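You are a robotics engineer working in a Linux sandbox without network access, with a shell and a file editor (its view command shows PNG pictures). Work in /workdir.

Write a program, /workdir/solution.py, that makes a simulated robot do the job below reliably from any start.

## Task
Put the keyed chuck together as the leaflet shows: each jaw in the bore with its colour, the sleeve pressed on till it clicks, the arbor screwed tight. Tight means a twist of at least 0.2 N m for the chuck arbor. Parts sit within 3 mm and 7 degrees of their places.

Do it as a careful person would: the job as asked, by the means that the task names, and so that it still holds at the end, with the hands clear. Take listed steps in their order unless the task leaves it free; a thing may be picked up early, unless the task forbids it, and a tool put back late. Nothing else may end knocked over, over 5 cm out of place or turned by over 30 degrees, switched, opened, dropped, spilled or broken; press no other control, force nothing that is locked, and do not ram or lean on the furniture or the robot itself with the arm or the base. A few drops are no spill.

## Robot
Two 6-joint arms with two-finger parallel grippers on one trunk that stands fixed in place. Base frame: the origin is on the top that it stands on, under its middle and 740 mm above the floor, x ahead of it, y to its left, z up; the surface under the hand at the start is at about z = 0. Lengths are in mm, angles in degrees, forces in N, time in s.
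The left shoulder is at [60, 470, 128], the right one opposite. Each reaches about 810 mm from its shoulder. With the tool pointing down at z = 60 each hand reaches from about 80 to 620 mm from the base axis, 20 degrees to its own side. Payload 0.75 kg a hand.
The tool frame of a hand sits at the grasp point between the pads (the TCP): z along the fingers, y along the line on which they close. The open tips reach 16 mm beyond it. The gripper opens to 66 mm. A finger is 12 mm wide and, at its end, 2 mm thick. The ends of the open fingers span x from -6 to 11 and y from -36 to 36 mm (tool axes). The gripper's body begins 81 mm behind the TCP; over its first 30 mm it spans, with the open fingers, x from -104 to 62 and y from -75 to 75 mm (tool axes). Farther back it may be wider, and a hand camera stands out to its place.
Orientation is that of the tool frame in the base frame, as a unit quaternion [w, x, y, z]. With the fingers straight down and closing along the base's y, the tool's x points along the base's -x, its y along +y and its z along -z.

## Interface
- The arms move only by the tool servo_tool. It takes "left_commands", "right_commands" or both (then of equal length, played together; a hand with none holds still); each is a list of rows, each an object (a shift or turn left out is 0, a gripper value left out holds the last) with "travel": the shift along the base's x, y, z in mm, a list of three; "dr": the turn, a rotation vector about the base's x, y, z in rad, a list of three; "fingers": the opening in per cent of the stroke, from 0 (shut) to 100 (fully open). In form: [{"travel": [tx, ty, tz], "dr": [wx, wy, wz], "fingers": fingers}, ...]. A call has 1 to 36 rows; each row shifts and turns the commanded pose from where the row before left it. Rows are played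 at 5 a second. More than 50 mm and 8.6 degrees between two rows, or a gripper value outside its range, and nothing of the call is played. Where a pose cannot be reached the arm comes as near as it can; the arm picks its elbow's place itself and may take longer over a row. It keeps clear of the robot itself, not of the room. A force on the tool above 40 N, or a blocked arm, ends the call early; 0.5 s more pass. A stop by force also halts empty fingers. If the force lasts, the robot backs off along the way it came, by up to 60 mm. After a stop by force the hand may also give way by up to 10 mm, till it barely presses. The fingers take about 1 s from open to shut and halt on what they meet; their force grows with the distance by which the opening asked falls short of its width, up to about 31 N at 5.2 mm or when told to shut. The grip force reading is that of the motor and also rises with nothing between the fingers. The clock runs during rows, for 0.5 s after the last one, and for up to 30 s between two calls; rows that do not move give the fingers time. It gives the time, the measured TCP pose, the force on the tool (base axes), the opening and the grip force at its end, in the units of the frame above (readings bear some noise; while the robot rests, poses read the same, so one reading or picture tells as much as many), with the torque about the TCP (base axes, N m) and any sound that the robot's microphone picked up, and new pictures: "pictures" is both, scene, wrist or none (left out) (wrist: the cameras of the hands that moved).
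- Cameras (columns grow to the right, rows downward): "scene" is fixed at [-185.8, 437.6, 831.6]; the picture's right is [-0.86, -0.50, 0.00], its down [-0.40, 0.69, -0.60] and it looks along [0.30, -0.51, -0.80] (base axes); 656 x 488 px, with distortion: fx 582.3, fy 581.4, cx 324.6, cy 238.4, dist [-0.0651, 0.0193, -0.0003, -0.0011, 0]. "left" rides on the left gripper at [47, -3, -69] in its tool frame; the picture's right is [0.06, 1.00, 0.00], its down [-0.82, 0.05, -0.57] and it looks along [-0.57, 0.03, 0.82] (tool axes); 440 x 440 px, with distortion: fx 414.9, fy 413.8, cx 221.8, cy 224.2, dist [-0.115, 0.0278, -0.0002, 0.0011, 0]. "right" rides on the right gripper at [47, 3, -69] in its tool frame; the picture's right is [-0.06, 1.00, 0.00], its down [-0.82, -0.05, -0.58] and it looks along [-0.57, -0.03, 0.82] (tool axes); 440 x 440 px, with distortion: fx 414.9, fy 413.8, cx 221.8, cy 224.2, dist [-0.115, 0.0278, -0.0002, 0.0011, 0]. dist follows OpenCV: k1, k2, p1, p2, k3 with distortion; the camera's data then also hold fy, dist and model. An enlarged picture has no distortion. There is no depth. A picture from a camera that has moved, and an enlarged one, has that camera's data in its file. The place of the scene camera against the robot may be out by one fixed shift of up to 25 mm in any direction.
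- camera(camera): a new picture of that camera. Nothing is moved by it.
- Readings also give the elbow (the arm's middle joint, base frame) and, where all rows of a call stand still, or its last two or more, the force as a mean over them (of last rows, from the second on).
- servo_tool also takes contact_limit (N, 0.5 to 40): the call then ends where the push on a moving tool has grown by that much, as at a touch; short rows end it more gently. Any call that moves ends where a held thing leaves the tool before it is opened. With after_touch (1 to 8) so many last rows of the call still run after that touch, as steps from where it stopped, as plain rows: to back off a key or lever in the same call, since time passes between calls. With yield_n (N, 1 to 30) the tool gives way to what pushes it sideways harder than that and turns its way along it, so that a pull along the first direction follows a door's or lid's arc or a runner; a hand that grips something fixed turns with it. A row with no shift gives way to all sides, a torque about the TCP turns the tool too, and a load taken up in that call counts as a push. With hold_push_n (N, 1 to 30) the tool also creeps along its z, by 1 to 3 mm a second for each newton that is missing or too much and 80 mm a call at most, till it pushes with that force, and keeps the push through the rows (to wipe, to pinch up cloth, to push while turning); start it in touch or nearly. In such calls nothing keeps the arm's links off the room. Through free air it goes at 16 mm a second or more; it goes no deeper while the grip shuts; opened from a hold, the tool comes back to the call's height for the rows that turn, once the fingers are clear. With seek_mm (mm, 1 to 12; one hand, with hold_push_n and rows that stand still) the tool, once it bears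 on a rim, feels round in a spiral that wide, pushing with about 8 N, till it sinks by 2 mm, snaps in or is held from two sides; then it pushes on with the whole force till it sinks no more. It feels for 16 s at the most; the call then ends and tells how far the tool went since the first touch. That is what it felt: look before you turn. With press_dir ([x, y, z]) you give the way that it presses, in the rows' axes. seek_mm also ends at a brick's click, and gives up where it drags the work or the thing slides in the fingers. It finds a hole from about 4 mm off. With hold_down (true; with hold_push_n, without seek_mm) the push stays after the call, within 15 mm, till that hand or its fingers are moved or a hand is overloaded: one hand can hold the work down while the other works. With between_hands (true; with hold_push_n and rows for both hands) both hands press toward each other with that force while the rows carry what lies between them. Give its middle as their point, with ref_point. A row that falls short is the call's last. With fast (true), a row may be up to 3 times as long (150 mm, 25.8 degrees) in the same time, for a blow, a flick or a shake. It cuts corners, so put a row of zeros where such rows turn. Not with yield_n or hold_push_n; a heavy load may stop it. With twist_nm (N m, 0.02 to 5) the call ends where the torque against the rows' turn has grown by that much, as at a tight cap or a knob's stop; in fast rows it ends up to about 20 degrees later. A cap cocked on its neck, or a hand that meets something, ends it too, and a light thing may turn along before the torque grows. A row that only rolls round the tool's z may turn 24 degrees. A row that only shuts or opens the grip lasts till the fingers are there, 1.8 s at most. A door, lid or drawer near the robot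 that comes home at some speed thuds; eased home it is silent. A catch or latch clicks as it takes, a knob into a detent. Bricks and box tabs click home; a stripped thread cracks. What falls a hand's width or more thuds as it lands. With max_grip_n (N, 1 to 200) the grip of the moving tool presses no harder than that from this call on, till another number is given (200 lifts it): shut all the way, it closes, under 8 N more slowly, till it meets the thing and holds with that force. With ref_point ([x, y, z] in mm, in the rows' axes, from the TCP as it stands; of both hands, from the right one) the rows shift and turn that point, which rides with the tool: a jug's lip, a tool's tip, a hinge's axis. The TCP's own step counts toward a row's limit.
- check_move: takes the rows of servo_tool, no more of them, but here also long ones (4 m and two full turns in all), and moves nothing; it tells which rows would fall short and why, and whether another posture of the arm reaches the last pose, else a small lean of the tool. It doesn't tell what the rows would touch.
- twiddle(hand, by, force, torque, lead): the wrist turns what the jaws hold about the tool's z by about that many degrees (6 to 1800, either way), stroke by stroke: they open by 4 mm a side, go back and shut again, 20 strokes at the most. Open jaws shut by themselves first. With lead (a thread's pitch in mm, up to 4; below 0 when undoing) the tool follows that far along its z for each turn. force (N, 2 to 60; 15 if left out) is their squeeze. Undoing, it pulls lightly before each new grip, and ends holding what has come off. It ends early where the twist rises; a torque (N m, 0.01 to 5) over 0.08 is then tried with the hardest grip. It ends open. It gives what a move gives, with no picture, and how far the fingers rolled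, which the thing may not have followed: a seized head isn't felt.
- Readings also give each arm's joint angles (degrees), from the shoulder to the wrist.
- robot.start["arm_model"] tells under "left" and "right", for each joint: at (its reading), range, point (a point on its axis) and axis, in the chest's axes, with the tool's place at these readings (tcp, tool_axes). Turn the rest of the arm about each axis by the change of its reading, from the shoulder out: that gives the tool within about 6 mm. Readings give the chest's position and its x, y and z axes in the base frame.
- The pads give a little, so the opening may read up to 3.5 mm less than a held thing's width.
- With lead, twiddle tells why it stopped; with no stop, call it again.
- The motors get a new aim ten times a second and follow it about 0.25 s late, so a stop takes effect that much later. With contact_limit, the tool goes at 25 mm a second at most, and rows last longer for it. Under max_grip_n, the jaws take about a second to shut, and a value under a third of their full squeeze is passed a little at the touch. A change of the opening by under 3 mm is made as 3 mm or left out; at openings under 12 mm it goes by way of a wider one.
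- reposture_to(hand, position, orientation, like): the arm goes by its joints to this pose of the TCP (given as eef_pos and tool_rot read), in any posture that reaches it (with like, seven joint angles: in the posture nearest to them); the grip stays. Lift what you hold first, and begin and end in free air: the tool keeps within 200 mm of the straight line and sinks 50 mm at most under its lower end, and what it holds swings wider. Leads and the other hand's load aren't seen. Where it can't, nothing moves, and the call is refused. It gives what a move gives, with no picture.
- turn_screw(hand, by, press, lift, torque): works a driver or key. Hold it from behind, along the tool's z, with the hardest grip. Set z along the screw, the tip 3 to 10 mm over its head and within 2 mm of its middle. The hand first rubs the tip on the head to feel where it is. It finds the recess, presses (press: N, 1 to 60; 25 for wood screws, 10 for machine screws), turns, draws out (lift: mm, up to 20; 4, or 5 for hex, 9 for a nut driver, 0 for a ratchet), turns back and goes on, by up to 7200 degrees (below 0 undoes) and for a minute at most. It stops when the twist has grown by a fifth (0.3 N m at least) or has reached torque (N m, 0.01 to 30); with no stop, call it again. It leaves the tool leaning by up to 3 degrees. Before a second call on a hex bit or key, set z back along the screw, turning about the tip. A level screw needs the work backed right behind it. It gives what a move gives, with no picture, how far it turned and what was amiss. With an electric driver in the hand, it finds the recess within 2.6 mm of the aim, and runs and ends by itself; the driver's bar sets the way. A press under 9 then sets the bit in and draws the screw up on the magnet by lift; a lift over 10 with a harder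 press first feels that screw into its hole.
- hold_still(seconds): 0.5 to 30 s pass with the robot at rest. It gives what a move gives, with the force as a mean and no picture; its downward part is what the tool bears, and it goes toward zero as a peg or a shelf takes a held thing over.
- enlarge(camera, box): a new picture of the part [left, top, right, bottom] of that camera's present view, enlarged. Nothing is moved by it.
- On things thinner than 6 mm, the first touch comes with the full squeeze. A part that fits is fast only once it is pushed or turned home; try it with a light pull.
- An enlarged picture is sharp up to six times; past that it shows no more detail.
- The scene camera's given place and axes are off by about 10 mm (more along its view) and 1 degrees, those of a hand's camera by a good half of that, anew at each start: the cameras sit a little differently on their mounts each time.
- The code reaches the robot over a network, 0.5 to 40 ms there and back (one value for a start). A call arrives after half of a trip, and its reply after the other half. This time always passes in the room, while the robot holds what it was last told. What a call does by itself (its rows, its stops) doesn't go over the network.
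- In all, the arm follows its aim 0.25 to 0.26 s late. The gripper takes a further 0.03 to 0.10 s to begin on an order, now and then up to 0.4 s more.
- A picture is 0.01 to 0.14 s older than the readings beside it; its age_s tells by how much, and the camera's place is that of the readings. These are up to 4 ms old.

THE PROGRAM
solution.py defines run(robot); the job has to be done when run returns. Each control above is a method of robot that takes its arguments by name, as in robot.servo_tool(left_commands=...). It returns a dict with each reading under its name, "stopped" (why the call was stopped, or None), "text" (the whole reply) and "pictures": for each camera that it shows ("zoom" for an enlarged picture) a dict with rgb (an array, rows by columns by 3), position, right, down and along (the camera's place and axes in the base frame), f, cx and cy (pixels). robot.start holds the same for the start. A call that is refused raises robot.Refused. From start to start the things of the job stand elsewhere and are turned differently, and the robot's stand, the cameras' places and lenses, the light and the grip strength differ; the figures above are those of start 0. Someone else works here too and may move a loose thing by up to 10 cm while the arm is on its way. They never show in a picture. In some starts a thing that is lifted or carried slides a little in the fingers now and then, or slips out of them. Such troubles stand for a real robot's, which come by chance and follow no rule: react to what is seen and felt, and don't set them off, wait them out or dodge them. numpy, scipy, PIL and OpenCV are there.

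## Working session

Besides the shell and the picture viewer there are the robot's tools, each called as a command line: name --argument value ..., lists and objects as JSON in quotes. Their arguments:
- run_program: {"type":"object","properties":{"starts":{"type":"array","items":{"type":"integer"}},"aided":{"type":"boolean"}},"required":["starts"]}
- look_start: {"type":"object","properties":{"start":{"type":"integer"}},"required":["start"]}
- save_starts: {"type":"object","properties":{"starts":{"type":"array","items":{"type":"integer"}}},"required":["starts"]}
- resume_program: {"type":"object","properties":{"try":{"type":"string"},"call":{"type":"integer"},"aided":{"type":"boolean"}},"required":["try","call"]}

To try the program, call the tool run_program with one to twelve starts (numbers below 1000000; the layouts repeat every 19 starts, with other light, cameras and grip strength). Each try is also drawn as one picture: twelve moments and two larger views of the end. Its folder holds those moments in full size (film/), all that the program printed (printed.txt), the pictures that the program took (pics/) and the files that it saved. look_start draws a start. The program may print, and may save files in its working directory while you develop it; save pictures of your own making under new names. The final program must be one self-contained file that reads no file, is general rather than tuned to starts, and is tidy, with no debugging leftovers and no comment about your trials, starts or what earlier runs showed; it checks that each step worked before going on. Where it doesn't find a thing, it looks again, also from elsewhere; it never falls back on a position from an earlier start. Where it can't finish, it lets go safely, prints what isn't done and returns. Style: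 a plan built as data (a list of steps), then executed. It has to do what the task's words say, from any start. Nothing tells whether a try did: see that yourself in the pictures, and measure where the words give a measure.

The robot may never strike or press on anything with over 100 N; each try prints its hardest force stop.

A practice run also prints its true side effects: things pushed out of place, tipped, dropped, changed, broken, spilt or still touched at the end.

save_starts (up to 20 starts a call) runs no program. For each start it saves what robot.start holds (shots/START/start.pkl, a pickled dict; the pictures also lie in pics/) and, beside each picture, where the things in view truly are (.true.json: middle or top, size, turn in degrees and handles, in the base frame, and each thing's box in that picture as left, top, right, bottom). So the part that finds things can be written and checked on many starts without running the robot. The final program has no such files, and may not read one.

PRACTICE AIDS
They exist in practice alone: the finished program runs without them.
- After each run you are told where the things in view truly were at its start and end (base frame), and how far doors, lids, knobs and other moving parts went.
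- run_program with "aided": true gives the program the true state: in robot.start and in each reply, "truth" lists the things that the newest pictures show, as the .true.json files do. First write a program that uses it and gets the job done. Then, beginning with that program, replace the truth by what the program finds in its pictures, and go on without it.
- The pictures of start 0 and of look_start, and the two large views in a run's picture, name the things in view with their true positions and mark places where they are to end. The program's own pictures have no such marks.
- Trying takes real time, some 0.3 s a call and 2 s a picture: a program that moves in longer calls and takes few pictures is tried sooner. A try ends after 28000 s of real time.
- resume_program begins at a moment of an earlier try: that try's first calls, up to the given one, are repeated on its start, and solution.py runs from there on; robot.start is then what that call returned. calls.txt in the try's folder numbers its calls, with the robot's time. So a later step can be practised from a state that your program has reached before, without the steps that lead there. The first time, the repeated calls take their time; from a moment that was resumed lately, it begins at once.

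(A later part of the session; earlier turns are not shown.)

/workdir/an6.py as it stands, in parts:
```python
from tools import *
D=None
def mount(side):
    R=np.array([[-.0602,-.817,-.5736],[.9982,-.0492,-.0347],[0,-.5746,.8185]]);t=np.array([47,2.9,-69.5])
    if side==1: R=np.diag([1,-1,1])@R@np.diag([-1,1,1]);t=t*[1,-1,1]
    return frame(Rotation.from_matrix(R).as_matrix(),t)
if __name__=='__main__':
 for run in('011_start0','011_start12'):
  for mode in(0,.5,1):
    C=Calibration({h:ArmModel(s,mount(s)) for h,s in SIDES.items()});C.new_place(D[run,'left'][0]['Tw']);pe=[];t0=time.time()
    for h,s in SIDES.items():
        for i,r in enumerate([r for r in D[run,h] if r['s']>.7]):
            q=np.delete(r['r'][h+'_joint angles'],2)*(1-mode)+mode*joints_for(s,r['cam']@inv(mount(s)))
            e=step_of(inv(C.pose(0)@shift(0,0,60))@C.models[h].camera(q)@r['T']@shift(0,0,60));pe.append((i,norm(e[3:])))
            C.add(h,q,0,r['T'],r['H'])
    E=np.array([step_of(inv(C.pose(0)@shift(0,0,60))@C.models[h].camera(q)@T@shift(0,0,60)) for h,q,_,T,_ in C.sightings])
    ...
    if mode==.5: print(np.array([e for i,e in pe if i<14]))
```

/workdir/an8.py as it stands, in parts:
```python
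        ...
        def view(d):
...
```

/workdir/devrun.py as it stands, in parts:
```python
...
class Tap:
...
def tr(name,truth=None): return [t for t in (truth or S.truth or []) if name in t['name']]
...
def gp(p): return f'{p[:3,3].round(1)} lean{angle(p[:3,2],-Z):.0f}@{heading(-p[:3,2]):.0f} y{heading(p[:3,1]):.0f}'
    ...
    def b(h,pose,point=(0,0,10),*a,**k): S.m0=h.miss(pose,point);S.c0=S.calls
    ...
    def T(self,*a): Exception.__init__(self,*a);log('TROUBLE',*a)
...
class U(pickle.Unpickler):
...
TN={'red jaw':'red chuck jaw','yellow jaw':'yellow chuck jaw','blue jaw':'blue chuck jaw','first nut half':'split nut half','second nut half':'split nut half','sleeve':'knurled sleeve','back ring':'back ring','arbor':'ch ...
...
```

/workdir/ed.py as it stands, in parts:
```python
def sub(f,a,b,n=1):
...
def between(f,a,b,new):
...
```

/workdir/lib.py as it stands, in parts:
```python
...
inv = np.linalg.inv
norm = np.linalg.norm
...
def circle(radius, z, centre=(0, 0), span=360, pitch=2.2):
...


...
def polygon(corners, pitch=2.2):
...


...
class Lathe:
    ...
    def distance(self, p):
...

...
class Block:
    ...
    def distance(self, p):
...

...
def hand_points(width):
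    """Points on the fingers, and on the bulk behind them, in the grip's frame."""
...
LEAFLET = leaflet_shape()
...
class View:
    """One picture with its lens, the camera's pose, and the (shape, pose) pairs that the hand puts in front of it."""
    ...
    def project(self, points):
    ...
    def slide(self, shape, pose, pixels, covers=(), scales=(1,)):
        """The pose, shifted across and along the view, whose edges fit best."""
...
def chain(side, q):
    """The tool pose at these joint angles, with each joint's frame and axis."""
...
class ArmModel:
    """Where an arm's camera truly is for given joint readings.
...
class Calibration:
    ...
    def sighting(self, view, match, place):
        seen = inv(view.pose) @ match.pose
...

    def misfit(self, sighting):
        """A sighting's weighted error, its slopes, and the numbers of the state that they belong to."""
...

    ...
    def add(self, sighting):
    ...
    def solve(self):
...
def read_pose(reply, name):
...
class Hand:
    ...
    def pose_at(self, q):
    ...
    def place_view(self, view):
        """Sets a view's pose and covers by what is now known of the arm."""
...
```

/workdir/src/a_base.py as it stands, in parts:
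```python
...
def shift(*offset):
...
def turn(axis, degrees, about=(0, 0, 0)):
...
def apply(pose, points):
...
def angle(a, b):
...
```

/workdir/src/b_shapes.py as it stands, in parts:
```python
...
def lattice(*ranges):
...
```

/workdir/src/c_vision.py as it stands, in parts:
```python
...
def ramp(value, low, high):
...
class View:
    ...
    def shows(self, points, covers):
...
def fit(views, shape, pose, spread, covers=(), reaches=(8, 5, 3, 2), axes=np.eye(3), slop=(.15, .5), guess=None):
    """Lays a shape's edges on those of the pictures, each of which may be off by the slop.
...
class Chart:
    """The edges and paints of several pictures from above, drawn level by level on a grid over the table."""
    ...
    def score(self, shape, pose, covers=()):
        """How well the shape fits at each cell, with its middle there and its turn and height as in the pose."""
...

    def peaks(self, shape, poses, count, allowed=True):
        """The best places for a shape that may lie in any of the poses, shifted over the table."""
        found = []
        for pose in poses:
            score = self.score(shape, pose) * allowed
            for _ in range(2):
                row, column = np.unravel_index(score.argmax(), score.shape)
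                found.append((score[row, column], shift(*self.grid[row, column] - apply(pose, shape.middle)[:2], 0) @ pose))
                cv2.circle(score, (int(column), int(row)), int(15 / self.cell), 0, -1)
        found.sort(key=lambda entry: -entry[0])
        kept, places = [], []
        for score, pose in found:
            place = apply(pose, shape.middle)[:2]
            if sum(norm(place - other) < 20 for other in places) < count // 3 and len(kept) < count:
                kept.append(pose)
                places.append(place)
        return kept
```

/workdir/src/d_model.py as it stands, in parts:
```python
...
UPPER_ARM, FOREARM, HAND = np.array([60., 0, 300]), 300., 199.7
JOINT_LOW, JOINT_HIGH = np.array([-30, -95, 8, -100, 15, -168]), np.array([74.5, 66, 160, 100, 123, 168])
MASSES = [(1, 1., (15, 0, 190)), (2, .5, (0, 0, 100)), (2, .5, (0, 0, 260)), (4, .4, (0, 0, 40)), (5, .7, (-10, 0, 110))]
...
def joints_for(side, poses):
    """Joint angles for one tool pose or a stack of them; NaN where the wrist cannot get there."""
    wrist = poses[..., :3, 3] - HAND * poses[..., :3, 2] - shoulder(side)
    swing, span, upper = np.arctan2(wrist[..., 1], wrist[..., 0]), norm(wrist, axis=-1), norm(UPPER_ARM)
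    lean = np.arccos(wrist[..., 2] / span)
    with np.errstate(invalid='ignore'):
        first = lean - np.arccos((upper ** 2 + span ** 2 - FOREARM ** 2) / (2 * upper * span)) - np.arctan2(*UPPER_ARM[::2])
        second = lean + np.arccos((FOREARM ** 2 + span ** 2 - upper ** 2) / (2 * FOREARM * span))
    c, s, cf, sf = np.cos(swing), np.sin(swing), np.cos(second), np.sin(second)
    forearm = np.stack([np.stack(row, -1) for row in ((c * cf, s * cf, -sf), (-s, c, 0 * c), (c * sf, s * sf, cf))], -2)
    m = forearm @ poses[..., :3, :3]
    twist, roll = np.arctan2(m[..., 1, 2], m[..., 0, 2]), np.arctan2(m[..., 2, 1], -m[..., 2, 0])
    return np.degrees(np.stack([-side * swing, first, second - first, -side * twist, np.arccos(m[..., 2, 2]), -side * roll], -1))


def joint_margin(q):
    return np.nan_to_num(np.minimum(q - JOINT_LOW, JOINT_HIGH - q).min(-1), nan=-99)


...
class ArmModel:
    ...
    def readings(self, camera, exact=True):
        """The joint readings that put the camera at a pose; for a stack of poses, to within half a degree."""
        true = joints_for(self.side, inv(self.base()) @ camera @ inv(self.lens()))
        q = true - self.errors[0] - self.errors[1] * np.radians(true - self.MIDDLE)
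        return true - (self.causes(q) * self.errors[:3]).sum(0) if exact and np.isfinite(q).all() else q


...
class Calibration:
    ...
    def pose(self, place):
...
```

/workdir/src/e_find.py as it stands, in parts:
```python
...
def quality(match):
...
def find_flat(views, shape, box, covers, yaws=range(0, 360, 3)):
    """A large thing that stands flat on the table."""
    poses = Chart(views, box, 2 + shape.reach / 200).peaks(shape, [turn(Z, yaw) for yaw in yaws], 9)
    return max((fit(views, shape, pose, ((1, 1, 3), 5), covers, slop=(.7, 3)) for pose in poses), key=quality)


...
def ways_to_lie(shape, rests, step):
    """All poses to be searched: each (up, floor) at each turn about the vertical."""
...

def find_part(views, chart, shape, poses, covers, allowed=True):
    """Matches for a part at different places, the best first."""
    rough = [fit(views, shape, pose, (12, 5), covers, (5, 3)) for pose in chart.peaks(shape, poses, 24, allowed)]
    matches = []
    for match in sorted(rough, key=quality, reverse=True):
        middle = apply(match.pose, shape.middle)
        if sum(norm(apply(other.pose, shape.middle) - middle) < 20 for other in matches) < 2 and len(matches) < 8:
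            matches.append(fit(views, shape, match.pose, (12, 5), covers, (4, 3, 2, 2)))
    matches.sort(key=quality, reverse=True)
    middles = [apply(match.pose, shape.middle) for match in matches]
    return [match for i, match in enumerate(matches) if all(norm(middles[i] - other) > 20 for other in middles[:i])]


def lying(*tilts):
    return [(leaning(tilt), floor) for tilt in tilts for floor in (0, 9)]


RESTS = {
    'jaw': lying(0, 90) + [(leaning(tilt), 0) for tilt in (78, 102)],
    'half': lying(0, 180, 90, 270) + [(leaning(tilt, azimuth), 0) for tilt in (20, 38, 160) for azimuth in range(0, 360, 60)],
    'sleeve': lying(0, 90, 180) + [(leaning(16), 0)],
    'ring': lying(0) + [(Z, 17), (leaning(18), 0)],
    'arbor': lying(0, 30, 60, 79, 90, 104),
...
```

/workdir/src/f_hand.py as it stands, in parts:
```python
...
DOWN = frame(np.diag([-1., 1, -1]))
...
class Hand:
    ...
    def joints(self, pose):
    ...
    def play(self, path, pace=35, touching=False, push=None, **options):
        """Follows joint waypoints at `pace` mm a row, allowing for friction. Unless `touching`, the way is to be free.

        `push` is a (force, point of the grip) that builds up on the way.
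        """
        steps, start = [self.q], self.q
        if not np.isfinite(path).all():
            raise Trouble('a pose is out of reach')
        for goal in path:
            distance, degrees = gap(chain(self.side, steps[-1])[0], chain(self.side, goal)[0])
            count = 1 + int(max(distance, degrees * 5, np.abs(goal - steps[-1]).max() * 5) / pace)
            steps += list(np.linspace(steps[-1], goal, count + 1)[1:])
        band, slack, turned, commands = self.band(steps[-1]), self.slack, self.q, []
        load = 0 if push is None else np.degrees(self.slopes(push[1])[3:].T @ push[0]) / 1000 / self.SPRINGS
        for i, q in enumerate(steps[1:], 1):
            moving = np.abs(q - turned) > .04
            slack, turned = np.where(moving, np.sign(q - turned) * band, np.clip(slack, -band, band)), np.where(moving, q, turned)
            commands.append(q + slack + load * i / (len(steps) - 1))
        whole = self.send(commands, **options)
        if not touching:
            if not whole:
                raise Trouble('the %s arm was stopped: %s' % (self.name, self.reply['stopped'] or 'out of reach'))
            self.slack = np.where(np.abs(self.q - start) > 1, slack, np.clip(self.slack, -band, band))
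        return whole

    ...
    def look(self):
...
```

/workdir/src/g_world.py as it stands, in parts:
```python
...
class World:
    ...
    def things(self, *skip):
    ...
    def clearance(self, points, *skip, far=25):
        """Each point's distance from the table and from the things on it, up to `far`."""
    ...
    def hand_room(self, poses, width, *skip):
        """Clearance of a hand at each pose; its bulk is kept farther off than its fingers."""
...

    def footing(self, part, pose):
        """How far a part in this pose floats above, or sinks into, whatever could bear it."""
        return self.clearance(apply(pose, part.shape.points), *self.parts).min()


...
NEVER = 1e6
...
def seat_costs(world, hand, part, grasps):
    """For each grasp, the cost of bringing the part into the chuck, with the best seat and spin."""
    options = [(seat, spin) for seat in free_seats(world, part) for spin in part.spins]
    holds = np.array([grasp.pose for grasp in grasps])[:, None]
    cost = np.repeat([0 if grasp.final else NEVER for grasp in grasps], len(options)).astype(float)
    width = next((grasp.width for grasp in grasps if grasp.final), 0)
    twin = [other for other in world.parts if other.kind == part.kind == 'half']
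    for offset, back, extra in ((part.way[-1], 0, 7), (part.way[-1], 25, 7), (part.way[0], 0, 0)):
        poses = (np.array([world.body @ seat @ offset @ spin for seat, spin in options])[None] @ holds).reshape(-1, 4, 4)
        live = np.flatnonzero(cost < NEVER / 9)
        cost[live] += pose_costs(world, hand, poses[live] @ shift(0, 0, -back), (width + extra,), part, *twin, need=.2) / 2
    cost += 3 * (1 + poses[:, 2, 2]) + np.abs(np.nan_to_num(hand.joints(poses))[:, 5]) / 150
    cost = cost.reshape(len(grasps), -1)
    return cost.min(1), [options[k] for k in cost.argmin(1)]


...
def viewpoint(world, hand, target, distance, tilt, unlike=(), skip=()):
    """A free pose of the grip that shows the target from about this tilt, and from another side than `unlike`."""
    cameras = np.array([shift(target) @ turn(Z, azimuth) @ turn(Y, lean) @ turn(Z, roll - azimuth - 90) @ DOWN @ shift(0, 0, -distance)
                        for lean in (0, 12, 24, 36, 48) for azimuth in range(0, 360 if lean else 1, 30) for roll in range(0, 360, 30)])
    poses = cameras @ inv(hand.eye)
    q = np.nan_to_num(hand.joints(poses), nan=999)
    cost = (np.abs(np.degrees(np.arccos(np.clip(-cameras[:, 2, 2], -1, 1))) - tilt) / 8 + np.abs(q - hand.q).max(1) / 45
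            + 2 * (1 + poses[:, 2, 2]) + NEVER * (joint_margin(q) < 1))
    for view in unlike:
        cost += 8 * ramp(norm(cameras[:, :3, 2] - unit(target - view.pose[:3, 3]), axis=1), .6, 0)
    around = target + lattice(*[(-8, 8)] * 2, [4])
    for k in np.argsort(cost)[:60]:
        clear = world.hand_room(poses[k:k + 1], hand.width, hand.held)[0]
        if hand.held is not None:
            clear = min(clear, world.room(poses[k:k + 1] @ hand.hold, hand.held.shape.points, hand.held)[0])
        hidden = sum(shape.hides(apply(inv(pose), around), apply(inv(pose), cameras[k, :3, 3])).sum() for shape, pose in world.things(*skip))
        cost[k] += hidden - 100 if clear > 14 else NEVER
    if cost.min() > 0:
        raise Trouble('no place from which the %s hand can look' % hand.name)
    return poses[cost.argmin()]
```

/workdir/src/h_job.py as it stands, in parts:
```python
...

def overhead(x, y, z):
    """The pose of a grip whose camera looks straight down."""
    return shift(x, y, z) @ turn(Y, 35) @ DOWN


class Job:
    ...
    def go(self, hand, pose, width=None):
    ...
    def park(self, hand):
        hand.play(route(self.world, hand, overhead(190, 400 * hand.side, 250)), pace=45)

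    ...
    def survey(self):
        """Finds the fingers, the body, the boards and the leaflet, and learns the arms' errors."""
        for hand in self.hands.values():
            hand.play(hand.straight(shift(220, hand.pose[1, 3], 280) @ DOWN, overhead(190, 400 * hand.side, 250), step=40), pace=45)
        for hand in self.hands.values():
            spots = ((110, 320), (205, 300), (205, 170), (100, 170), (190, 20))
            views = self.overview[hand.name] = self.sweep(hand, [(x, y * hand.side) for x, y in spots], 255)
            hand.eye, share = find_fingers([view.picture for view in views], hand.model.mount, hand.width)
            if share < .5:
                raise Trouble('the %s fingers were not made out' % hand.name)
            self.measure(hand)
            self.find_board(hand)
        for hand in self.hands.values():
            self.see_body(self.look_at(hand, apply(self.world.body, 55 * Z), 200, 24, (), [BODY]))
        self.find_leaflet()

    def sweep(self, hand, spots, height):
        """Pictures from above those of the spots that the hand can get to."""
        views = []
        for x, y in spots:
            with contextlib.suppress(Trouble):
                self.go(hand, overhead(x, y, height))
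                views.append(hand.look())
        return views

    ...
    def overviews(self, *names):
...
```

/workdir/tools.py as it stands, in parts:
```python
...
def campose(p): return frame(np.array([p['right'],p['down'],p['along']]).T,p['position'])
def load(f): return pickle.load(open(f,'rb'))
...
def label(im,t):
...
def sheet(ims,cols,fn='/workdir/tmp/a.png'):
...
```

View /workdir/runs/018_start36/film.png

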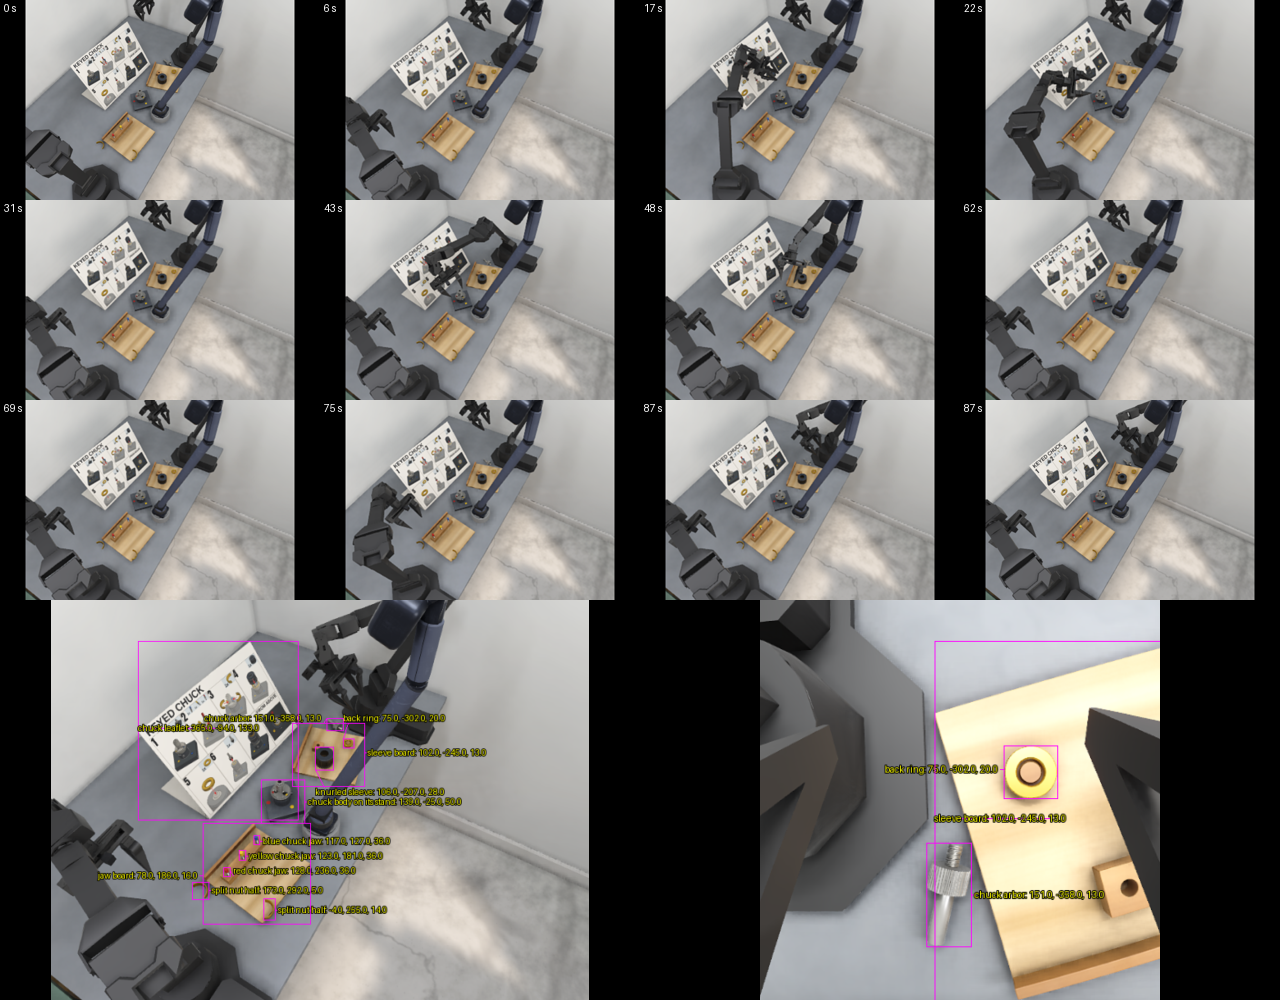

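```bash
cd /workdir; cat > t.py <<'E'
from devrun import *
import glob
for r in sorted(glob.glob('runs/01[78]*/ck_survey.pkl')):
    job=U(open(r,'rb')).load()[0];t=tr('leaflet',job.truth)[0];L=shift(*t['centre'][:2],0)@turn(Z,t['yaw']);out=[]
    for s in load(r.replace('ck_survey','sends')):
        h=job.hands[s['h']];best=(99,)
        for q in s['cmd']:
            g=h.pose_at(q);p=np.vstack(hand_points(66));d=LEAFLET.distance(apply(inv(L)@g,p))
            fr=chain(h.side,q)[1];arm=np.linspace(fr[2,:3,3],fr[3,:3,3],9);da=LEAFLET.distance(apply(inv(L),arm)).min()
            if d.min()<best[0]: best=(round(d.min()),p[d.argmin()].round(),round(da),s['call'],q.round())
        out.append(best)
    print(r[5:17],*sorted(out,key=lambda b:b[0])[0])
E
python t.py; ls runs/009_start12/g*.png | head -20
```

```text
017_start19/ 33 [ -32.   77. -112.] 90 38 [ 47.  17. 114.  87.  64.  95.]
017_start22/ 19 [-32.  77. -72.] 117 40 [ 47.  25.  64.  26. 103. 115.]
017_start23/ 8 [-110.  -30. -150.] 76 34 [ 54.  49.  49.  48. 120.  20.]
017_start24/ 29 [-110.   30. -150.] 131 21 [ 35.   3.  97.  27. 107.   9.]
017_start25/ 33 [-110.   30. -150.] 123 39 [ 40.  14. 112.  67.  84.  32.]
017_start26/ 46 [-110.  -30.  -98.] 154 61 [ 46.   9.  94.  26. 100.  43.]
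017_start27/ 47 [-110.   10.  -98.] 156 47 [ 47.  10.  94.  23. 101.  45.]
018_start29/ 33 [-110.   30. -150.] 141 17 [55. 35. 63. 38. 99. 35.]
018_start30/ 27 [-110.  -30. -150.] 132 36 [56. 37. 61. 41. 98. 32.]
018_start31/ 29 [-110.  -30. -150.] 106 40 [ 45.  26.  76.  44. 106.  10.]
018_start32/ 13 [  30.   77. -112.] 87 38 [ 49.  28.  83.  58.  76. 130.]
018_start33/ 19 [-110.  -30. -150.] 107 36 [ 52.  32.  71.  39. 101.  12.]
018_start34/ 38 [-110.   30.  -98.] 143 53 [ 39.   1. 108.  26.  98.  38.]
018_start35/ 64 [-110.   10.  -98.] 173 60 [47. 10. 94. 26. 97. 49.]
018_start36/ 19 [-110.  -10.  -98.] 126 68 [ 30.  -7. 116.  21. 101.  28.]
018_start37/ 23 [-110.  -30. -150.] 96 34 [ 56.  48.  47.  50. 120.  29.]
runs/009_start12/g0.png
runs/009_start12/g1.png
runs/009_start12/g2.png
runs/009_start12/g2z.png
runs/009_start12/g3z.png
```

```bash
cd /workdir; cat > t.py <<'E'
from tools import *
from an6 import mount
ims=[]
for n in ('g0','g1','g2'):
    d=load(f'runs/009_start12/{n}.pkl');h='left' if d['cam']=='right' else 'right';v=View(d['pic'],campose(d['pic']));g=read_pose(d['r'],h)
    im=v.rgb.copy()
    for u in v.project(apply(g,hand_points(66)[1])): cv2.circle(im,tuple(np.int32(u)),1,(0,255,0),-1)
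    ims.append(im)
sheet(ims,3)
E
python t.py
```

```text
(no output)
```

View /workdir/tmp/a.png

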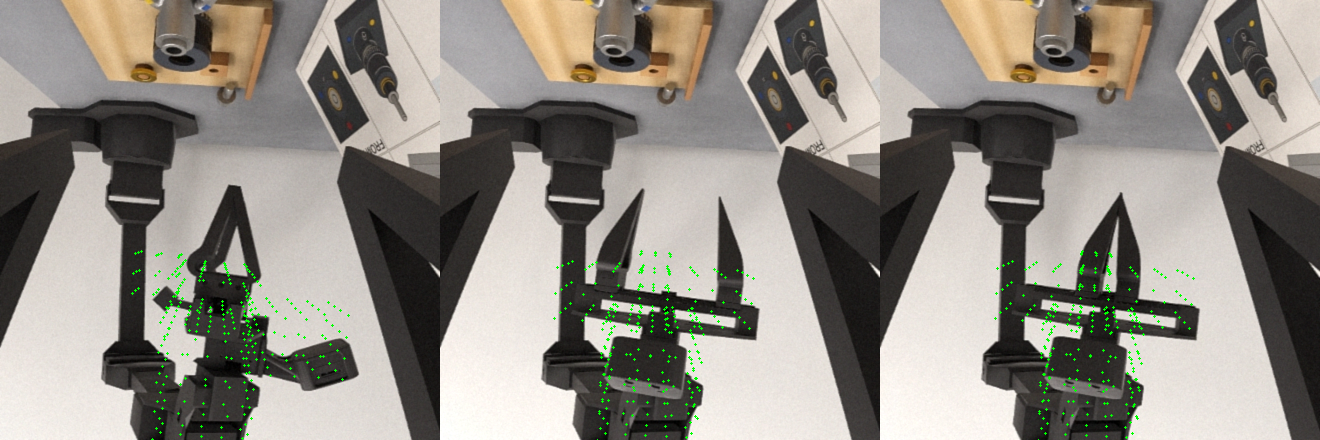

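```bash
cd /workdir; cat > t.py <<'E'
from devrun import *
import glob
for r in ('017_start22','018_start36'):
    last=None
    for f in sorted(glob.glob(f'runs/{r}/v*.pkl')):
        d=load(f);t=tr('leaflet',d['truth'])
        if t and t[0]['centre']!=last: last=t[0]['centre'];print(r,f[-8:],d['call'],d['hand'],last,t[0]['yaw'],gp(d['grip']),d['q'].round())
E
python t.py
```

```text
017_start22 v001.pkl 4 left [367.0, 51.0, 133.0] -95.0 [110.  322.7 254.5] lean35@-0 y90 [ 42. -26. 117.  25. 114.  47.]
017_start22 v019.pkl 42 left [378.0, 44.0, 133.0] -92.0 [115.4  84.8 159.9] lean30@7 y54 [68. 12. 94. 30. 85. 24.]
018_start36 v001.pkl 4 left [356.0, -93.0, 133.0] -95.0 [110.2 321.1 255.2] lean35@-1 y90 [ 42. -26. 117.  25. 115.  47.]
018_start36 v027.pkl 61 right [364.0, -93.0, 133.0] -94.0 [ 201.6 -155.4  159.2] lean35@2 y90 [50. 12. 95. 30. 98. 47.]
018_start36 v031.pkl 69 right [365.0, -94.0, 133.0] -94.0 [ 207.2 -339.6  172.9] lean35@-1 y90 [ 25. -10. 119.  19. 103.  24.]
```

```bash
cd /workdir; cat > t.py <<'E'
from devrun import *
ims=[]
for st in (0,1):
    s=load(f'shots/{st}/start.pkl');p=s['pictures']['scene'];v=View(p,campose(p))
    import json,glob
    tj=json.load(open(glob.glob(f'shots/{st}/**/*scene.true.json',recursive=True)[0]));tj=tj if isinstance(tj,list) else [x for x in tj.values() if isinstance(x,list)][0]
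    t=tr('leaflet',tj)[0];L=shift(*(t.get('centre') or t['middle'])[:2],0)@turn(Z,t['yaw']);im=v.rgb.copy()
    for k,c in((.725,(0,255,0)),(.47,(255,0,0))):
        e=polygon([(-210,-96,0),(210,-96,0),(210,-96+k*265,265),(-210,-96+k*265,265)],8)
        for u in v.project(apply(L,e[:,:3])): cv2.circle(im,tuple(np.int32(u)),1,c,-1)
    ims.append(im[:400,:450])
sheet(ims,2)
E
python t.py
```

```text
(no output)
```

View /workdir/tmp/a.png

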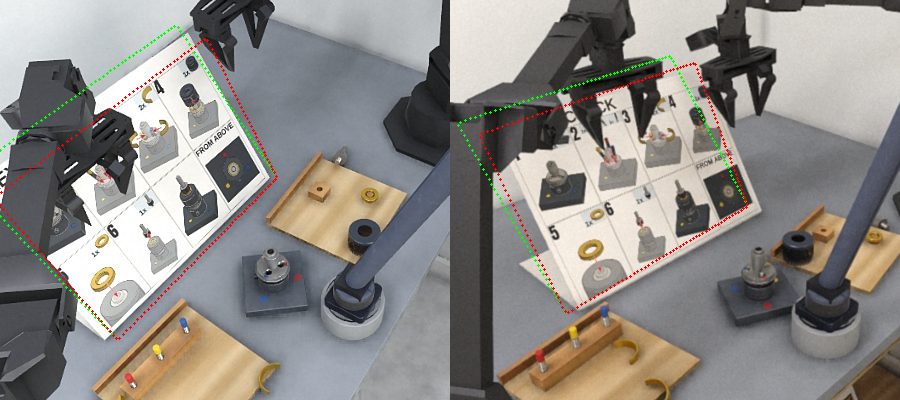

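```bash
cd /workdir; cat > t.py <<'E'
from ed import *
sub('b_shapes.py','.725','.577',2)
sub('d_model.py','JOINT_LOW, JOINT_HIGH = np.array([-30, -95, 8, -100, 15, -168]), np.array([74.5, 66, 160, 100, 123, 168])','JOINT_LOW, JOINT_HIGH = np.array([-30, -95, 28, -100, 15, -165]), np.array([74.5, 66, 160, 100, 121, 165])')
sub('d_model.py','''    with np.errstate(invalid='ignore'):
        first = lean - np.arccos((upper ** 2 + span ** 2 - FOREARM ** 2) / (2 * upper * span)) - np.arctan2(*UPPER_ARM[::2])
        second = lean + np.arccos((FOREARM ** 2 + span ** 2 - upper ** 2) / (2 * FOREARM * span))
''','''    first, second = (np.arccos(np.clip((a * a + span * span - b * b) / (2 * a * span), -1, 1)) for a, b in ((upper, FOREARM), (FOREARM, upper)))
    first, second = lean - first - np.arctan2(*UPPER_ARM[::2]), lean + second
''')
sub('d_model.py','; NaN where the wrist cannot get there.','.')
sub('d_model.py','np.nan_to_num(np.minimum(q - JOINT_LOW, JOINT_HIGH - q).min(-1), nan=-99)','np.minimum(q - JOINT_LOW, JOINT_HIGH - q).min(-1)')
sub('d_model.py',' if exact and np.isfinite(q).all() else q',' if exact else q')
sub('f_hand.py','''        if not np.isfinite(path).all():
''','''        if joint_margin(np.array(path)).min() < min(-1.6, joint_margin(self.q) - .5):
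''')
sub('g_world.py','np.abs(np.nan_to_num(hand.joints(poses))[:, 5])','np.abs(hand.joints(poses)[:, 5])')
sub('g_world.py','q = np.nan_to_num(hand.joints(poses), nan=999)','q = hand.joints(poses)')
sub('g_world.py','NEVER * (joint_margin(q) < 1))','NEVER * (joint_margin(q) < 2) + 2 * ramp(q[:, 2], 70, 40))')
sub('g_world.py','''cost[k] += hidden - 100 if clear > 14 else NEVER''','''cost[k] += hidden - 100 + 2 * ramp(clear, 22, 14) if clear > 14 else NEVER''')
sub('h_job.py','''def overhead(x, y, z):
    """The pose of a grip whose camera looks straight down."""
    return shift(x, y, z) @ turn(Y, 35) @ DOWN
''','''def overhead(x, y, z, lean=35):
    """A pose of the grip; with this lean, the camera looks straight down."""
    return shift(x, y, z) @ turn(Y, lean) @ DOWN
''')
sub('h_job.py','overhead(190, 400 * hand.side, 250)','overhead(210, 410 * hand.side, 260, 10)',2)
sub('h_job.py','((110, 320), (205, 300), (205, 170), (100, 170), (190, 20))','((110, 320), (195, 300), (195, 170), (100, 170), (190, 20))')
sub('h_job.py','for x, y in spots], 255)','for x, y in spots], 265)')
sub('h_job.py','''            with contextlib.suppress(Trouble):
                self.go(hand, overhead(x, y, height))
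                views.append(hand.look())
''','''            poses = np.array([overhead(x + aside, y, height + rise, lean)
                              for rise in (0, 35) for aside in (0, -25, 25, -50, 50) for lean in (35, 26, 16)])
            free = (joint_margin(hand.joints(poses)) > 1) & (self.world.hand_room(poses, hand.width) > 20)
            with contextlib.suppress(Trouble):
                if free.any():
                    self.go(hand, poses[free.argmax()])
                    views.append(hand.look())
''')
between('c_vision.py','    def peaks(self',None,'''    def peaks(self, shape, poses, places, each, allowed=True):
        """The best places for a shape that may lie in any of the poses, shifted over the table, with the best poses at each."""
        scores = np.array([self.score(shape, pose) * allowed for pose in poses])
        best, found = scores.max(0), []
        for _ in range(places):
            row, column = np.unravel_index(best.argmax(), best.shape)
            if best[row, column] <= 0:
                break
            distance = norm(self.grid - self.grid[row, column], axis=2)
            near, cells = scores[:, distance < 14], self.grid[distance < 14]
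            found.append([shift(*cells[near[k].argmax()] - apply(poses[k], shape.middle)[:2], 0) @ poses[k]
                          for k in np.argsort(-near.max(1))[:each]])
            best[distance < 24] = 0
        return found
''')
sub('e_find.py','''    poses = Chart(views, box, 2 + shape.reach / 200).peaks(shape, [turn(Z, yaw) for yaw in yaws], 9)
''','''    poses = sum(Chart(views, box, 2 + shape.reach / 200).peaks(shape, [turn(Z, yaw) for yaw in yaws], 3, 3), [])
''')
between('e_find.py','def find_part(','def lying','''def find_part(chart, shape, poses, covers, merit, places, each, allowed=True):
    """Matches for a part at different places, the best first."""
    matches = []
    for guesses in chart.peaks(shape, poses, places, each, allowed):
        middle = apply(guesses[0], shape.middle)
        around = middle + lattice(*[(-14, 14)] * 2, [0])
        views = sorted(chart.views, key=lambda view: norm(view.pose[:3, 3] - middle) - 50 * view.shows(around, []).sum())[:4]
        rough = sorted((fit(views, shape, pose, (12, 5), covers, (5, 3)) for pose in guesses), key=merit, reverse=True)
        matches.append(max((fit(views, shape, match.pose, (12, 5), covers, (4, 3, 2, 2)) for match in rough[:1 + each // 3]), key=merit))
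    return sorted(matches, key=merit, reverse=True)


''')
sub('g_world.py','''    def footing(self, part, pose):
        """How far a part in this pose floats above, or sinks into, whatever could bear it."""
        return self.clearance(apply(pose, part.shape.points), *self.parts).min()
''','''    def merit(self, part, match):
        """The quality of a match, less for a pose that floats above, or sinks into, whatever could bear it."""
        points = apply(match.pose, part.shape.points)
        clear = self.clearance(points, part)
        if part.kind in ('jaw', 'arbor') and match.pose[2, 2] > .7:
            clear = np.where(part.shape.points[:, 2] < 24, np.maximum(clear, 0), clear)
        return quality(match) * (1 - .5 * ramp(abs(clear.min()), 2.5, 8))
''')
E
python t.py; python build.py
cat > an10.py <<'E'
from devrun import *
import glob
def mid(p): return p.middle()
def one(r):
    job=U(open(r,'rb')).load()[0];w=job.world;out=[];ims=[];t0=time.time()
    for h in job.hands.values():
        s=h.side;vs=job.overviews(h.name);ch=Chart(vs,(-50,300,*sorted((s*60,s*400))),1.6)
        b=tr('jaw board' if s>0 else 'sleeve board',job.truth);off=w.fixed[h.name+' board'][1][:2,3]-b[0]['centre'][:2] if b else np.zeros(2)
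        for part in w.parts:
            if part.side!=h.name or 'second' in part.name: continue
            if len(sys.argv)>1 and not any(a in part.name for a in sys.argv[1:]): continue
            ms=find_part(ch,part.shape,ways_to_lie(part.shape,RESTS[part.kind],15),w.things(part),lambda m:w.merit(part,m),4+(part.kind=='half'),6)
            ts=tr(TN[part.name],job.truth);o=''
            for m in ms[:len(ts)+1]:
                e=[norm(apply(m.pose,part.shape.middle)-np.r_[off,0]-t['centre']) for t in ts]
                if ts and min(e)<12:
                    d=angle(m.pose[:3,2],Z)-ts[np.argmin(e)]['tilt'];o+=f" {w.merit(part,m)*100:.0f}"+(f'({min(e):.0f},{d:.0f})' if min(e)>5 or abs(d)>6 else '')
                else: o+=f' x{w.merit(part,m)*100:.0f}'
            out.append(f'{part.name[:3]}{o}|')
    return r[14:16]+' '+' '.join(out)+f' {time.time()-t0:.0f}s'
if __name__=='__main__':
    from multiprocessing import Pool
    for l in Pool(2).imap(one,sorted(glob.glob('runs/01[78]*/ck_survey.pkl'))): print(l,flush=True)
E
OMP_NUM_THREADS=1 timeout 560 python an10.py
```

```text
19 red 68 x30| yel 58 x30| blu 66 x30| fir 63 x44 x44| sle 75 x22| bac 71 x21| arb x37 x22| 33s
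22 red 68 x37| yel x41 x37| blu 65 x37| fir 49(10,173) 43(8,174) x36| sle 67 x27| bac 49(2,8) x18| arb 65 x25| 37s
23 red 69 x36| yel x43 x36| blu 70 x36| fir 66 66 x41| sle 78 31(9,23)| bac 49 x19| arb 72 x35| 37s
24 red 72 x33| yel x27 x25| blu 64 x33| fir 68 64 x19| sle 73 x18| bac x54| arb x24 x23| 35s
25 red 61 x36| yel 58 x46| blu 67 x36| fir 56 50 x38| sle 74 x12| bac 62(1,8) x17| arb 70 x24| 34s
26 red 70 x31| yel 62 x49| blu 68 x31| fir 65 60 x35| sle 69 x16| bac 62 x30| arb 60 x27| 34s
27 red 63 x39| yel 55 x39| blu 64 x39| fir 60 50 x43| sle 80 x25| bac 58 x18| arb 68 x23| 34s
29 red 64 x31| yel 58 x43| blu 48 x31| fir 49 45 x42| sle 66 x20| bac 47(1,12) x17| arb x28 x23| 37s
30 red x27 x21| yel x28 x20| blu 51 x40| fir 42 x34 32(4,7)| sle 71 x19| bac 38(2,10) x20| arb 60 x21| 37s
31 red 67 x31| yel x33 x25| blu 66 x31| fir 55 49(9,174) x42| sle 72 x29| bac 60 x17| arb 64 x28| 36s
32 red 72 x36| yel 62 x34| blu 67 x36| fir 58 x55| sle 82 44(6,15)| bac 47 x20| arb 73 x29| 38s
33 red 68 x34| yel 63 x29| blu 65 x34| fir 68 64 x31| sle 75 x17| bac 59 x20| arb x31 x25| 34s
34 red 65 x39| yel 62 x39| blu 64 x39| fir 73 48 x43| sle 70 x12| bac 45(3,8) x24| arb x32 x20| 34s
35 red x38 x36| yel x29 x25| blu x38 x36| fir 48 x42 x39| sle 69 x24| bac 57(3,11) x16| arb 43(6,13) x26| 43s
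36 red 73(8,1) x39| yel x39 x27| blu 65(7,2) x39| fir 65(8,1) 59(7,3) x38| sle 73 x28| bac 55 x17| arb 61 x20| 34s
37 red 48 x27| yel x27 x22| blu 57 x27| fir 51 47(7,167) x39| sle 70 x24| bac 60 x19| arb x29 x25| 42s
```

```bash
cd /workdir; cat > an11.py <<'E'
from devrun import *
import glob
ims=[]
for a in sys.argv[1:]:
    st,name=a.split(':');job=U(open(glob.glob(f'runs/01[78]_start{st}/ck_survey.pkl')[0],'rb')).load()[0];w=job.world
    part=[p for p in w.parts if name in p.name][0];c=np.array(tr(TN[part.name],job.truth)[0]['centre'])
    vs=sorted(job.overviews(part.side),key=lambda v:norm(v.pose[:3,3]-c)-200*v.shows(c[None],[]).sum())
    for v in vs[:2]:
        u=np.int32(np.clip(v.project(c)-75,0,290));ims.append(label(cv2.resize(v.rgb[u[1]:u[1]+150,u[0]:u[0]+150],(220,220),interpolation=cv2.INTER_CUBIC),a))
sheet(ims,6)
E
python an11.py 19:arbor 24:arbor 29:arbor 33:arbor 34:arbor 37:arbor 35:red 30:red 22:yellow 24:yellow 22:first 35:first
```

```text
(no output)
```

View /workdir/tmp/a.png

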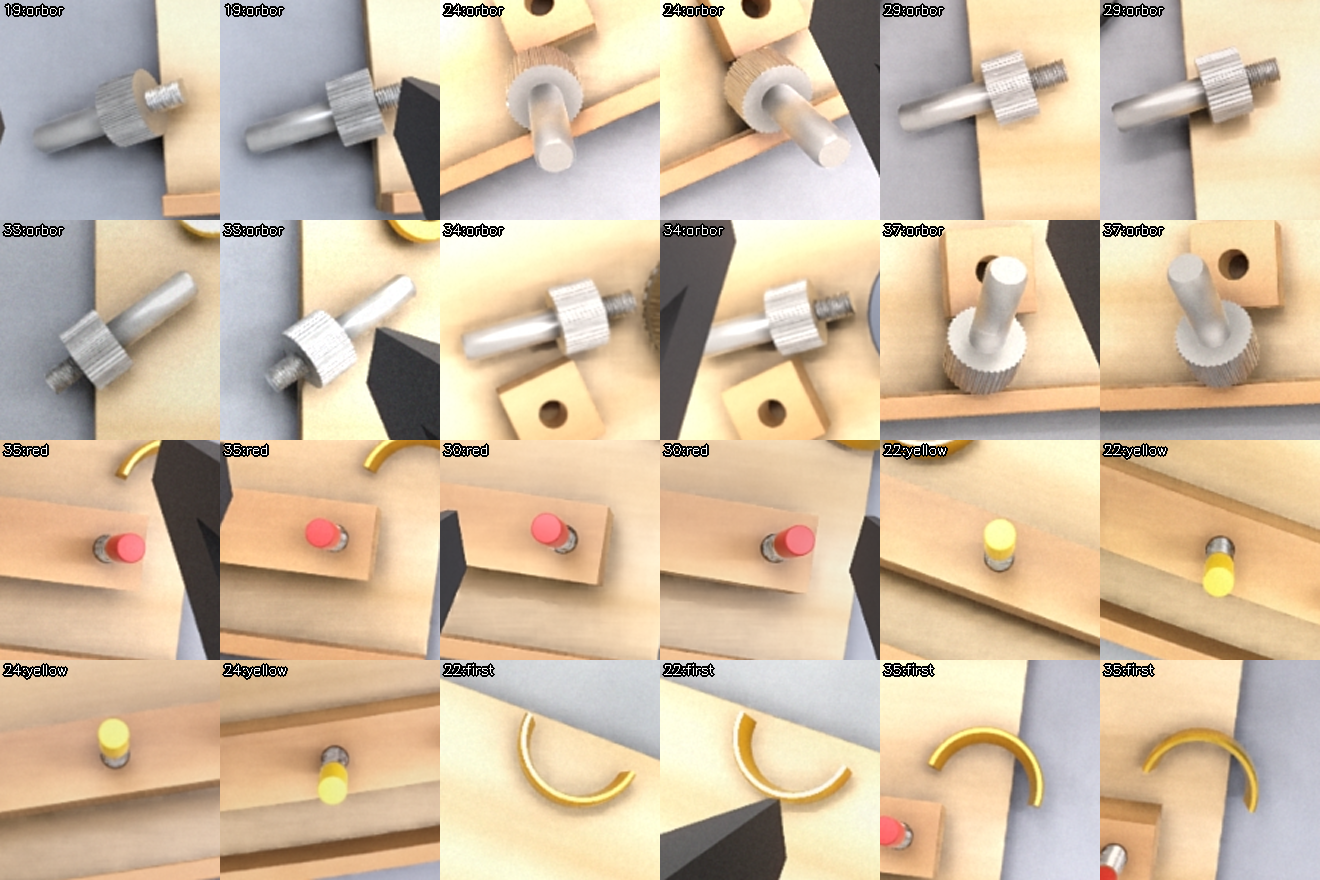

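```bash
cd /workdir; cat > t.py <<'E'
from devrun import *
import glob
for st in (35,30,24,34):
    job=U(open(glob.glob(f'runs/01[78]_start{st}/ck_survey.pkl')[0],'rb')).load()[0];w=job.world;C=job.calibration
    for h in job.hands.values():
        shape,place=job.boards[h.name+' board'];o=[]
        for rep in range(2):
          for v in job.overview[h.name][5:]:
            h.place_view(v);p=C.pose(place);m=fit([v],shape,v.slide(shape,p,20,scales=np.arange(.96,1.041,.01)),(1.5,5))
            c=np.r_[v.pose[:2,3],9];d=apply(m.pose@inv(p),c)-c
            o.append(f'{m.share:.2f}/{m.count}:{norm(d[:2]):.1f},{d[2]:.1f}')
            if rep==0 and m.share>.55: C.add(C.sighting(v,m,place))
        print(st,h.name,*o[:6],'\n      ',*o[6:])
E
python t.py
```

```text
35 left 0.81/120:1.5,5.0 0.71/99:1.3,3.9 0.76/152:4.3,2.0 0.72/221:1.9,1.0 0.79/121:3.7,-1.0 0.79/88:1.3,3.5 
       0.81/120:0.7,4.7 0.71/99:0.3,3.6 0.75/153:3.3,1.8 0.72/220:2.0,0.9 0.78/121:1.7,-1.1 0.79/88:0.9,3.1
35 right 0.78/104:2.4,1.2 0.84/181:1.0,1.4 0.89/184:3.2,0.4 0.83/111:2.1,1.3 0.84/55:3.2,0.6 0.84/90:2.0,0.9 
       0.79/104:2.2,0.9 0.84/181:0.3,0.9 0.89/184:2.4,0.2 0.83/111:1.7,1.4 0.84/55:1.8,0.7 0.84/90:1.3,0.8
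30 left 0.66/129:1.2,1.4 0.70/123:1.7,3.4 0.71/166:3.0,1.5 0.71/215:2.4,1.4 0.70/115:4.0,2.5 0.76/106:2.6,1.7 
       0.67/129:2.3,1.2 0.71/123:0.7,3.1 0.71/165:2.5,1.1 0.71/215:2.1,1.3 0.72/115:1.9,0.3 0.76/106:1.8,1.5
30 right 0.83/130:1.4,0.4 0.84/174:1.8,1.3 0.88/191:2.6,0.0 0.69/119:3.4,3.8 0.84/73:1.9,0.2 0.86/103:1.3,0.6 
       0.83/130:1.5,-0.1 0.84/174:0.7,0.8 0.88/191:1.8,-0.1 0.69/119:2.7,3.7 0.82/74:1.5,0.0 0.86/103:0.7,0.3
24 left 0.66/124:0.3,3.9 0.73/160:0.2,3.1 0.72/232:0.8,0.5 0.64/169:0.4,1.6 0.72/92:0.5,1.5 0.78/156:0.5,-0.3 
       0.66/126:0.4,2.2 0.73/160:0.2,2.7 0.72/232:0.3,0.7 0.64/169:0.3,1.6 0.72/92:0.1,1.7 0.77/155:0.3,-0.0
24 right 0.72/134:1.0,0.7 0.82/158:0.3,0.9 0.86/126:0.8,-0.5 0.70/126:0.3,0.6 0.86/40:1.3,0.2 0.81/40:1.0,4.7 
       0.75/165:0.5,0.5 0.82/158:0.1,0.7 0.85/126:0.2,-0.4 0.70/126:0.3,0.6 0.87/39:2.6,4.7 0.80/42:0.9,-2.2
34 left 0.76/124:0.5,2.3 0.73/106:1.2,2.7 0.73/149:1.6,1.7 0.71/211:0.3,1.8 0.77/109:1.4,3.9 0.78/87:0.4,2.5 
       0.76/124:0.2,2.6 0.73/106:0.4,2.4 0.73/149:1.0,1.5 0.71/210:0.5,1.7 0.77/109:1.0,3.9 0.78/87:0.3,2.4
34 right 0.70/107:0.9,1.2 0.88/191:0.3,1.4 0.91/178:1.0,0.1 0.85/115:0.1,0.9 0.75/49:0.5,-0.8 0.91/73:0.6,-0.9 
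       0.70/107:0.4,0.8 0.87/191:0.3,1.1 0.91/178:0.6,0.2 0.85/115:0.1,1.0 0.74/49:0.3,-0.7 0.91/73:0.5,-0.8
```

```bash
cd /workdir; cat > t.py <<'E'
from devrun import *
import glob
for f in sorted(glob.glob('runs/01[78]*/ck_survey.pkl')):
    r=os.path.dirname(f);job=U(open(f,'rb')).load()[0];w=job.world;C=job.calibration;sends=load(r+'/sends.pkl');V=[load(x) for x in sorted(glob.glob(r+'/v*.pkl'))]
    for h in job.hands.values():
        shape,place=job.boards[h.name+' board']
        for v in job.overview[h.name][5:]:
            h.place_view(v);p=C.pose(place);m=fit([v],shape,v.slide(shape,p,20,scales=np.arange(.96,1.041,.01)),(1.5,5))
            if m.share>.55: C.add(C.sighting(v,m,place))
    out=[]
    for h in job.hands.values():
        A=[];b=[];N=[];dq=[]
        for s in C.sightings:
            if s.hand!=h.name: continue
            v=[v for v in V if np.allclose(v['q'],s.q)][0];sd=[x for x in sends if x['call']<v['call'] and x['h']==h.name][-1]
            c=np.vstack([sd['q0'],sd['cmd']]);dirn=np.clip((c[-1]-c[max(0,len(c)-4)])/.5,-1,1)
            e,sl,idx=C.misfit(s);row=np.zeros((6,len(C.doubt)+6));row[:,idx]=sl;row[:,-6:]=sl[:,:6]*dirn;A.append(row);b.append(e);dq.append(np.abs(v['q']-sd['q']).max())
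        A=np.vstack(A);b=np.concatenate(b);pr=np.r_[np.tile(ArmModel.SPREAD,2)**-2.,np.zeros(3*len(C.places))+1e-6,[1/.3**2]*6]
        st=np.r_[np.concatenate([m.errors.ravel() for m in C.models.values()]+C.places),np.zeros(6)];pr0=pr.copy();pr0[60:-6]=0
        x=np.linalg.solve(A.T@A+np.diag(pr),-A.T@b-pr0*st)
        out.append(f'{h.name[0]} chi {np.sqrt(np.mean(b**2)):.2f}->{np.sqrt(np.mean((b+A@x)**2)):.2f} lash {x[-6:]} dq{np.median(dq):.2f}')
    print(r[-2:],*out,'age',round(np.mean([v['pic']['age_s'] for v in V]),2))
E
python t.py
```

```text
19 l chi 0.40->0.36 lash [ 0.05 -0.04 -0.06 -0.05  0.03  0.06] dq0.12 r chi 0.37->0.33 lash [ 0.07 -0.04 -0.04 -0.04  0.02  0.01] dq0.24 age 0.03
22 l chi 0.62->0.46 lash [ 0.05 -0.04 -0.13 -0.13  0.02  0.08] dq0.24 r chi 0.65->0.41 lash [-0.01 -0.09 -0.17 -0.1  -0.03 -0.01] dq0.15 age 0.09
23 l chi 0.41->0.40 lash [ 0.03  0.03 -0.03 -0.02  0.    0.03] dq0.19 r chi 0.31->0.27 lash [ 0.02 -0.02 -0.06 -0.03 -0.02  0.02] dq0.19 age 0.03
24 l chi 0.37->0.36 lash [ 0.03 -0.   -0.02 -0.03 -0.    0.02] dq0.23 r chi 0.36->0.30 lash [ 0.05 -0.03 -0.07 -0.04 -0.01 -0.  ] dq0.14 age 0.04
25 l chi 0.42->0.39 lash [ 0.04  0.05 -0.03 -0.07 -0.02 -0.  ] dq0.19 r chi 0.39->0.35 lash [-0.    0.01 -0.06 -0.05 -0.03 -0.05] dq0.22 age 0.03
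26 l chi 0.48->0.46 lash [ 0.03 -0.05 -0.03 -0.04  0.01  0.02] dq0.19 r chi 0.36->0.29 lash [ 0.04 -0.01 -0.06 -0.03 -0.01  0.02] dq0.15 age 0.03
27 l chi 0.41->0.38 lash [ 0.06 -0.03 -0.06 -0.05  0.04  0.06] dq0.18 r chi 0.37->0.36 lash [ 0.02  0.08 -0.01 -0.   -0.01  0.  ] dq0.17 age 0.03
29 l chi 0.59->0.44 lash [-0.04  0.01 -0.12 -0.13 -0.01 -0.09] dq0.15 r chi 0.61->0.48 lash [-0.   -0.07 -0.09 -0.16 -0.03 -0.1 ] dq0.15 age 0.11
30 l chi 0.88->0.45 lash [-0.1  -0.21 -0.27 -0.2  -0.06  0.  ] dq0.22 r chi 0.82->0.60 lash [-0.03 -0.   -0.15 -0.11 -0.04  0.07] dq0.15 age 0.1
31 l chi 0.43->0.37 lash [ 0.05 -0.09 -0.06 -0.05  0.01  0.  ] dq0.16 r chi 0.49->0.42 lash [ 0.03 -0.09 -0.1  -0.06 -0.03 -0.02] dq0.11 age 0.04
32 l chi 0.38->0.37 lash [ 0.01 -0.01 -0.03 -0.04 -0.01  0.  ] dq0.13 r chi 0.36->0.33 lash [ 0.    0.05 -0.01 -0.02 -0.02 -0.03] dq0.19 age 0.03
33 l chi 0.41->0.38 lash [ 0.06 -0.06 -0.06 -0.03  0.02  0.03] dq0.25 r chi 0.32->0.28 lash [ 0.04 -0.01 -0.06 -0.03 -0.02  0.01] dq0.13 age 0.04
34 l chi 0.43->0.38 lash [ 0.05 -0.   -0.05 -0.07 -0.01  0.03] dq0.13 r chi 0.39->0.36 lash [ 0.05  0.   -0.02 -0.04  0.01 -0.  ] dq0.13 age 0.03
35 l chi 0.96->0.57 lash [-0.06 -0.09 -0.3  -0.15 -0.07  0.03] dq0.14 r chi 0.88->0.46 lash [-0.05 -0.06 -0.18 -0.22 -0.08 -0.03] dq0.22 age 0.12
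36 l chi 0.40->0.37 lash [ 0.03 -0.06 -0.02 -0.07  0.01 -0.02] dq0.12 r chi 0.38->0.34 lash [ 0.02 -0.02 -0.05 -0.04 -0.   -0.02] dq0.18 age 0.03
37 l chi 0.73->0.44 lash [-0.08 -0.09 -0.2  -0.14 -0.06 -0.09] dq0.16 r chi 0.97->0.60 lash [-0.1  -0.09 -0.19 -0.16 -0.04  0.08] dq0.11 age 0.11
```

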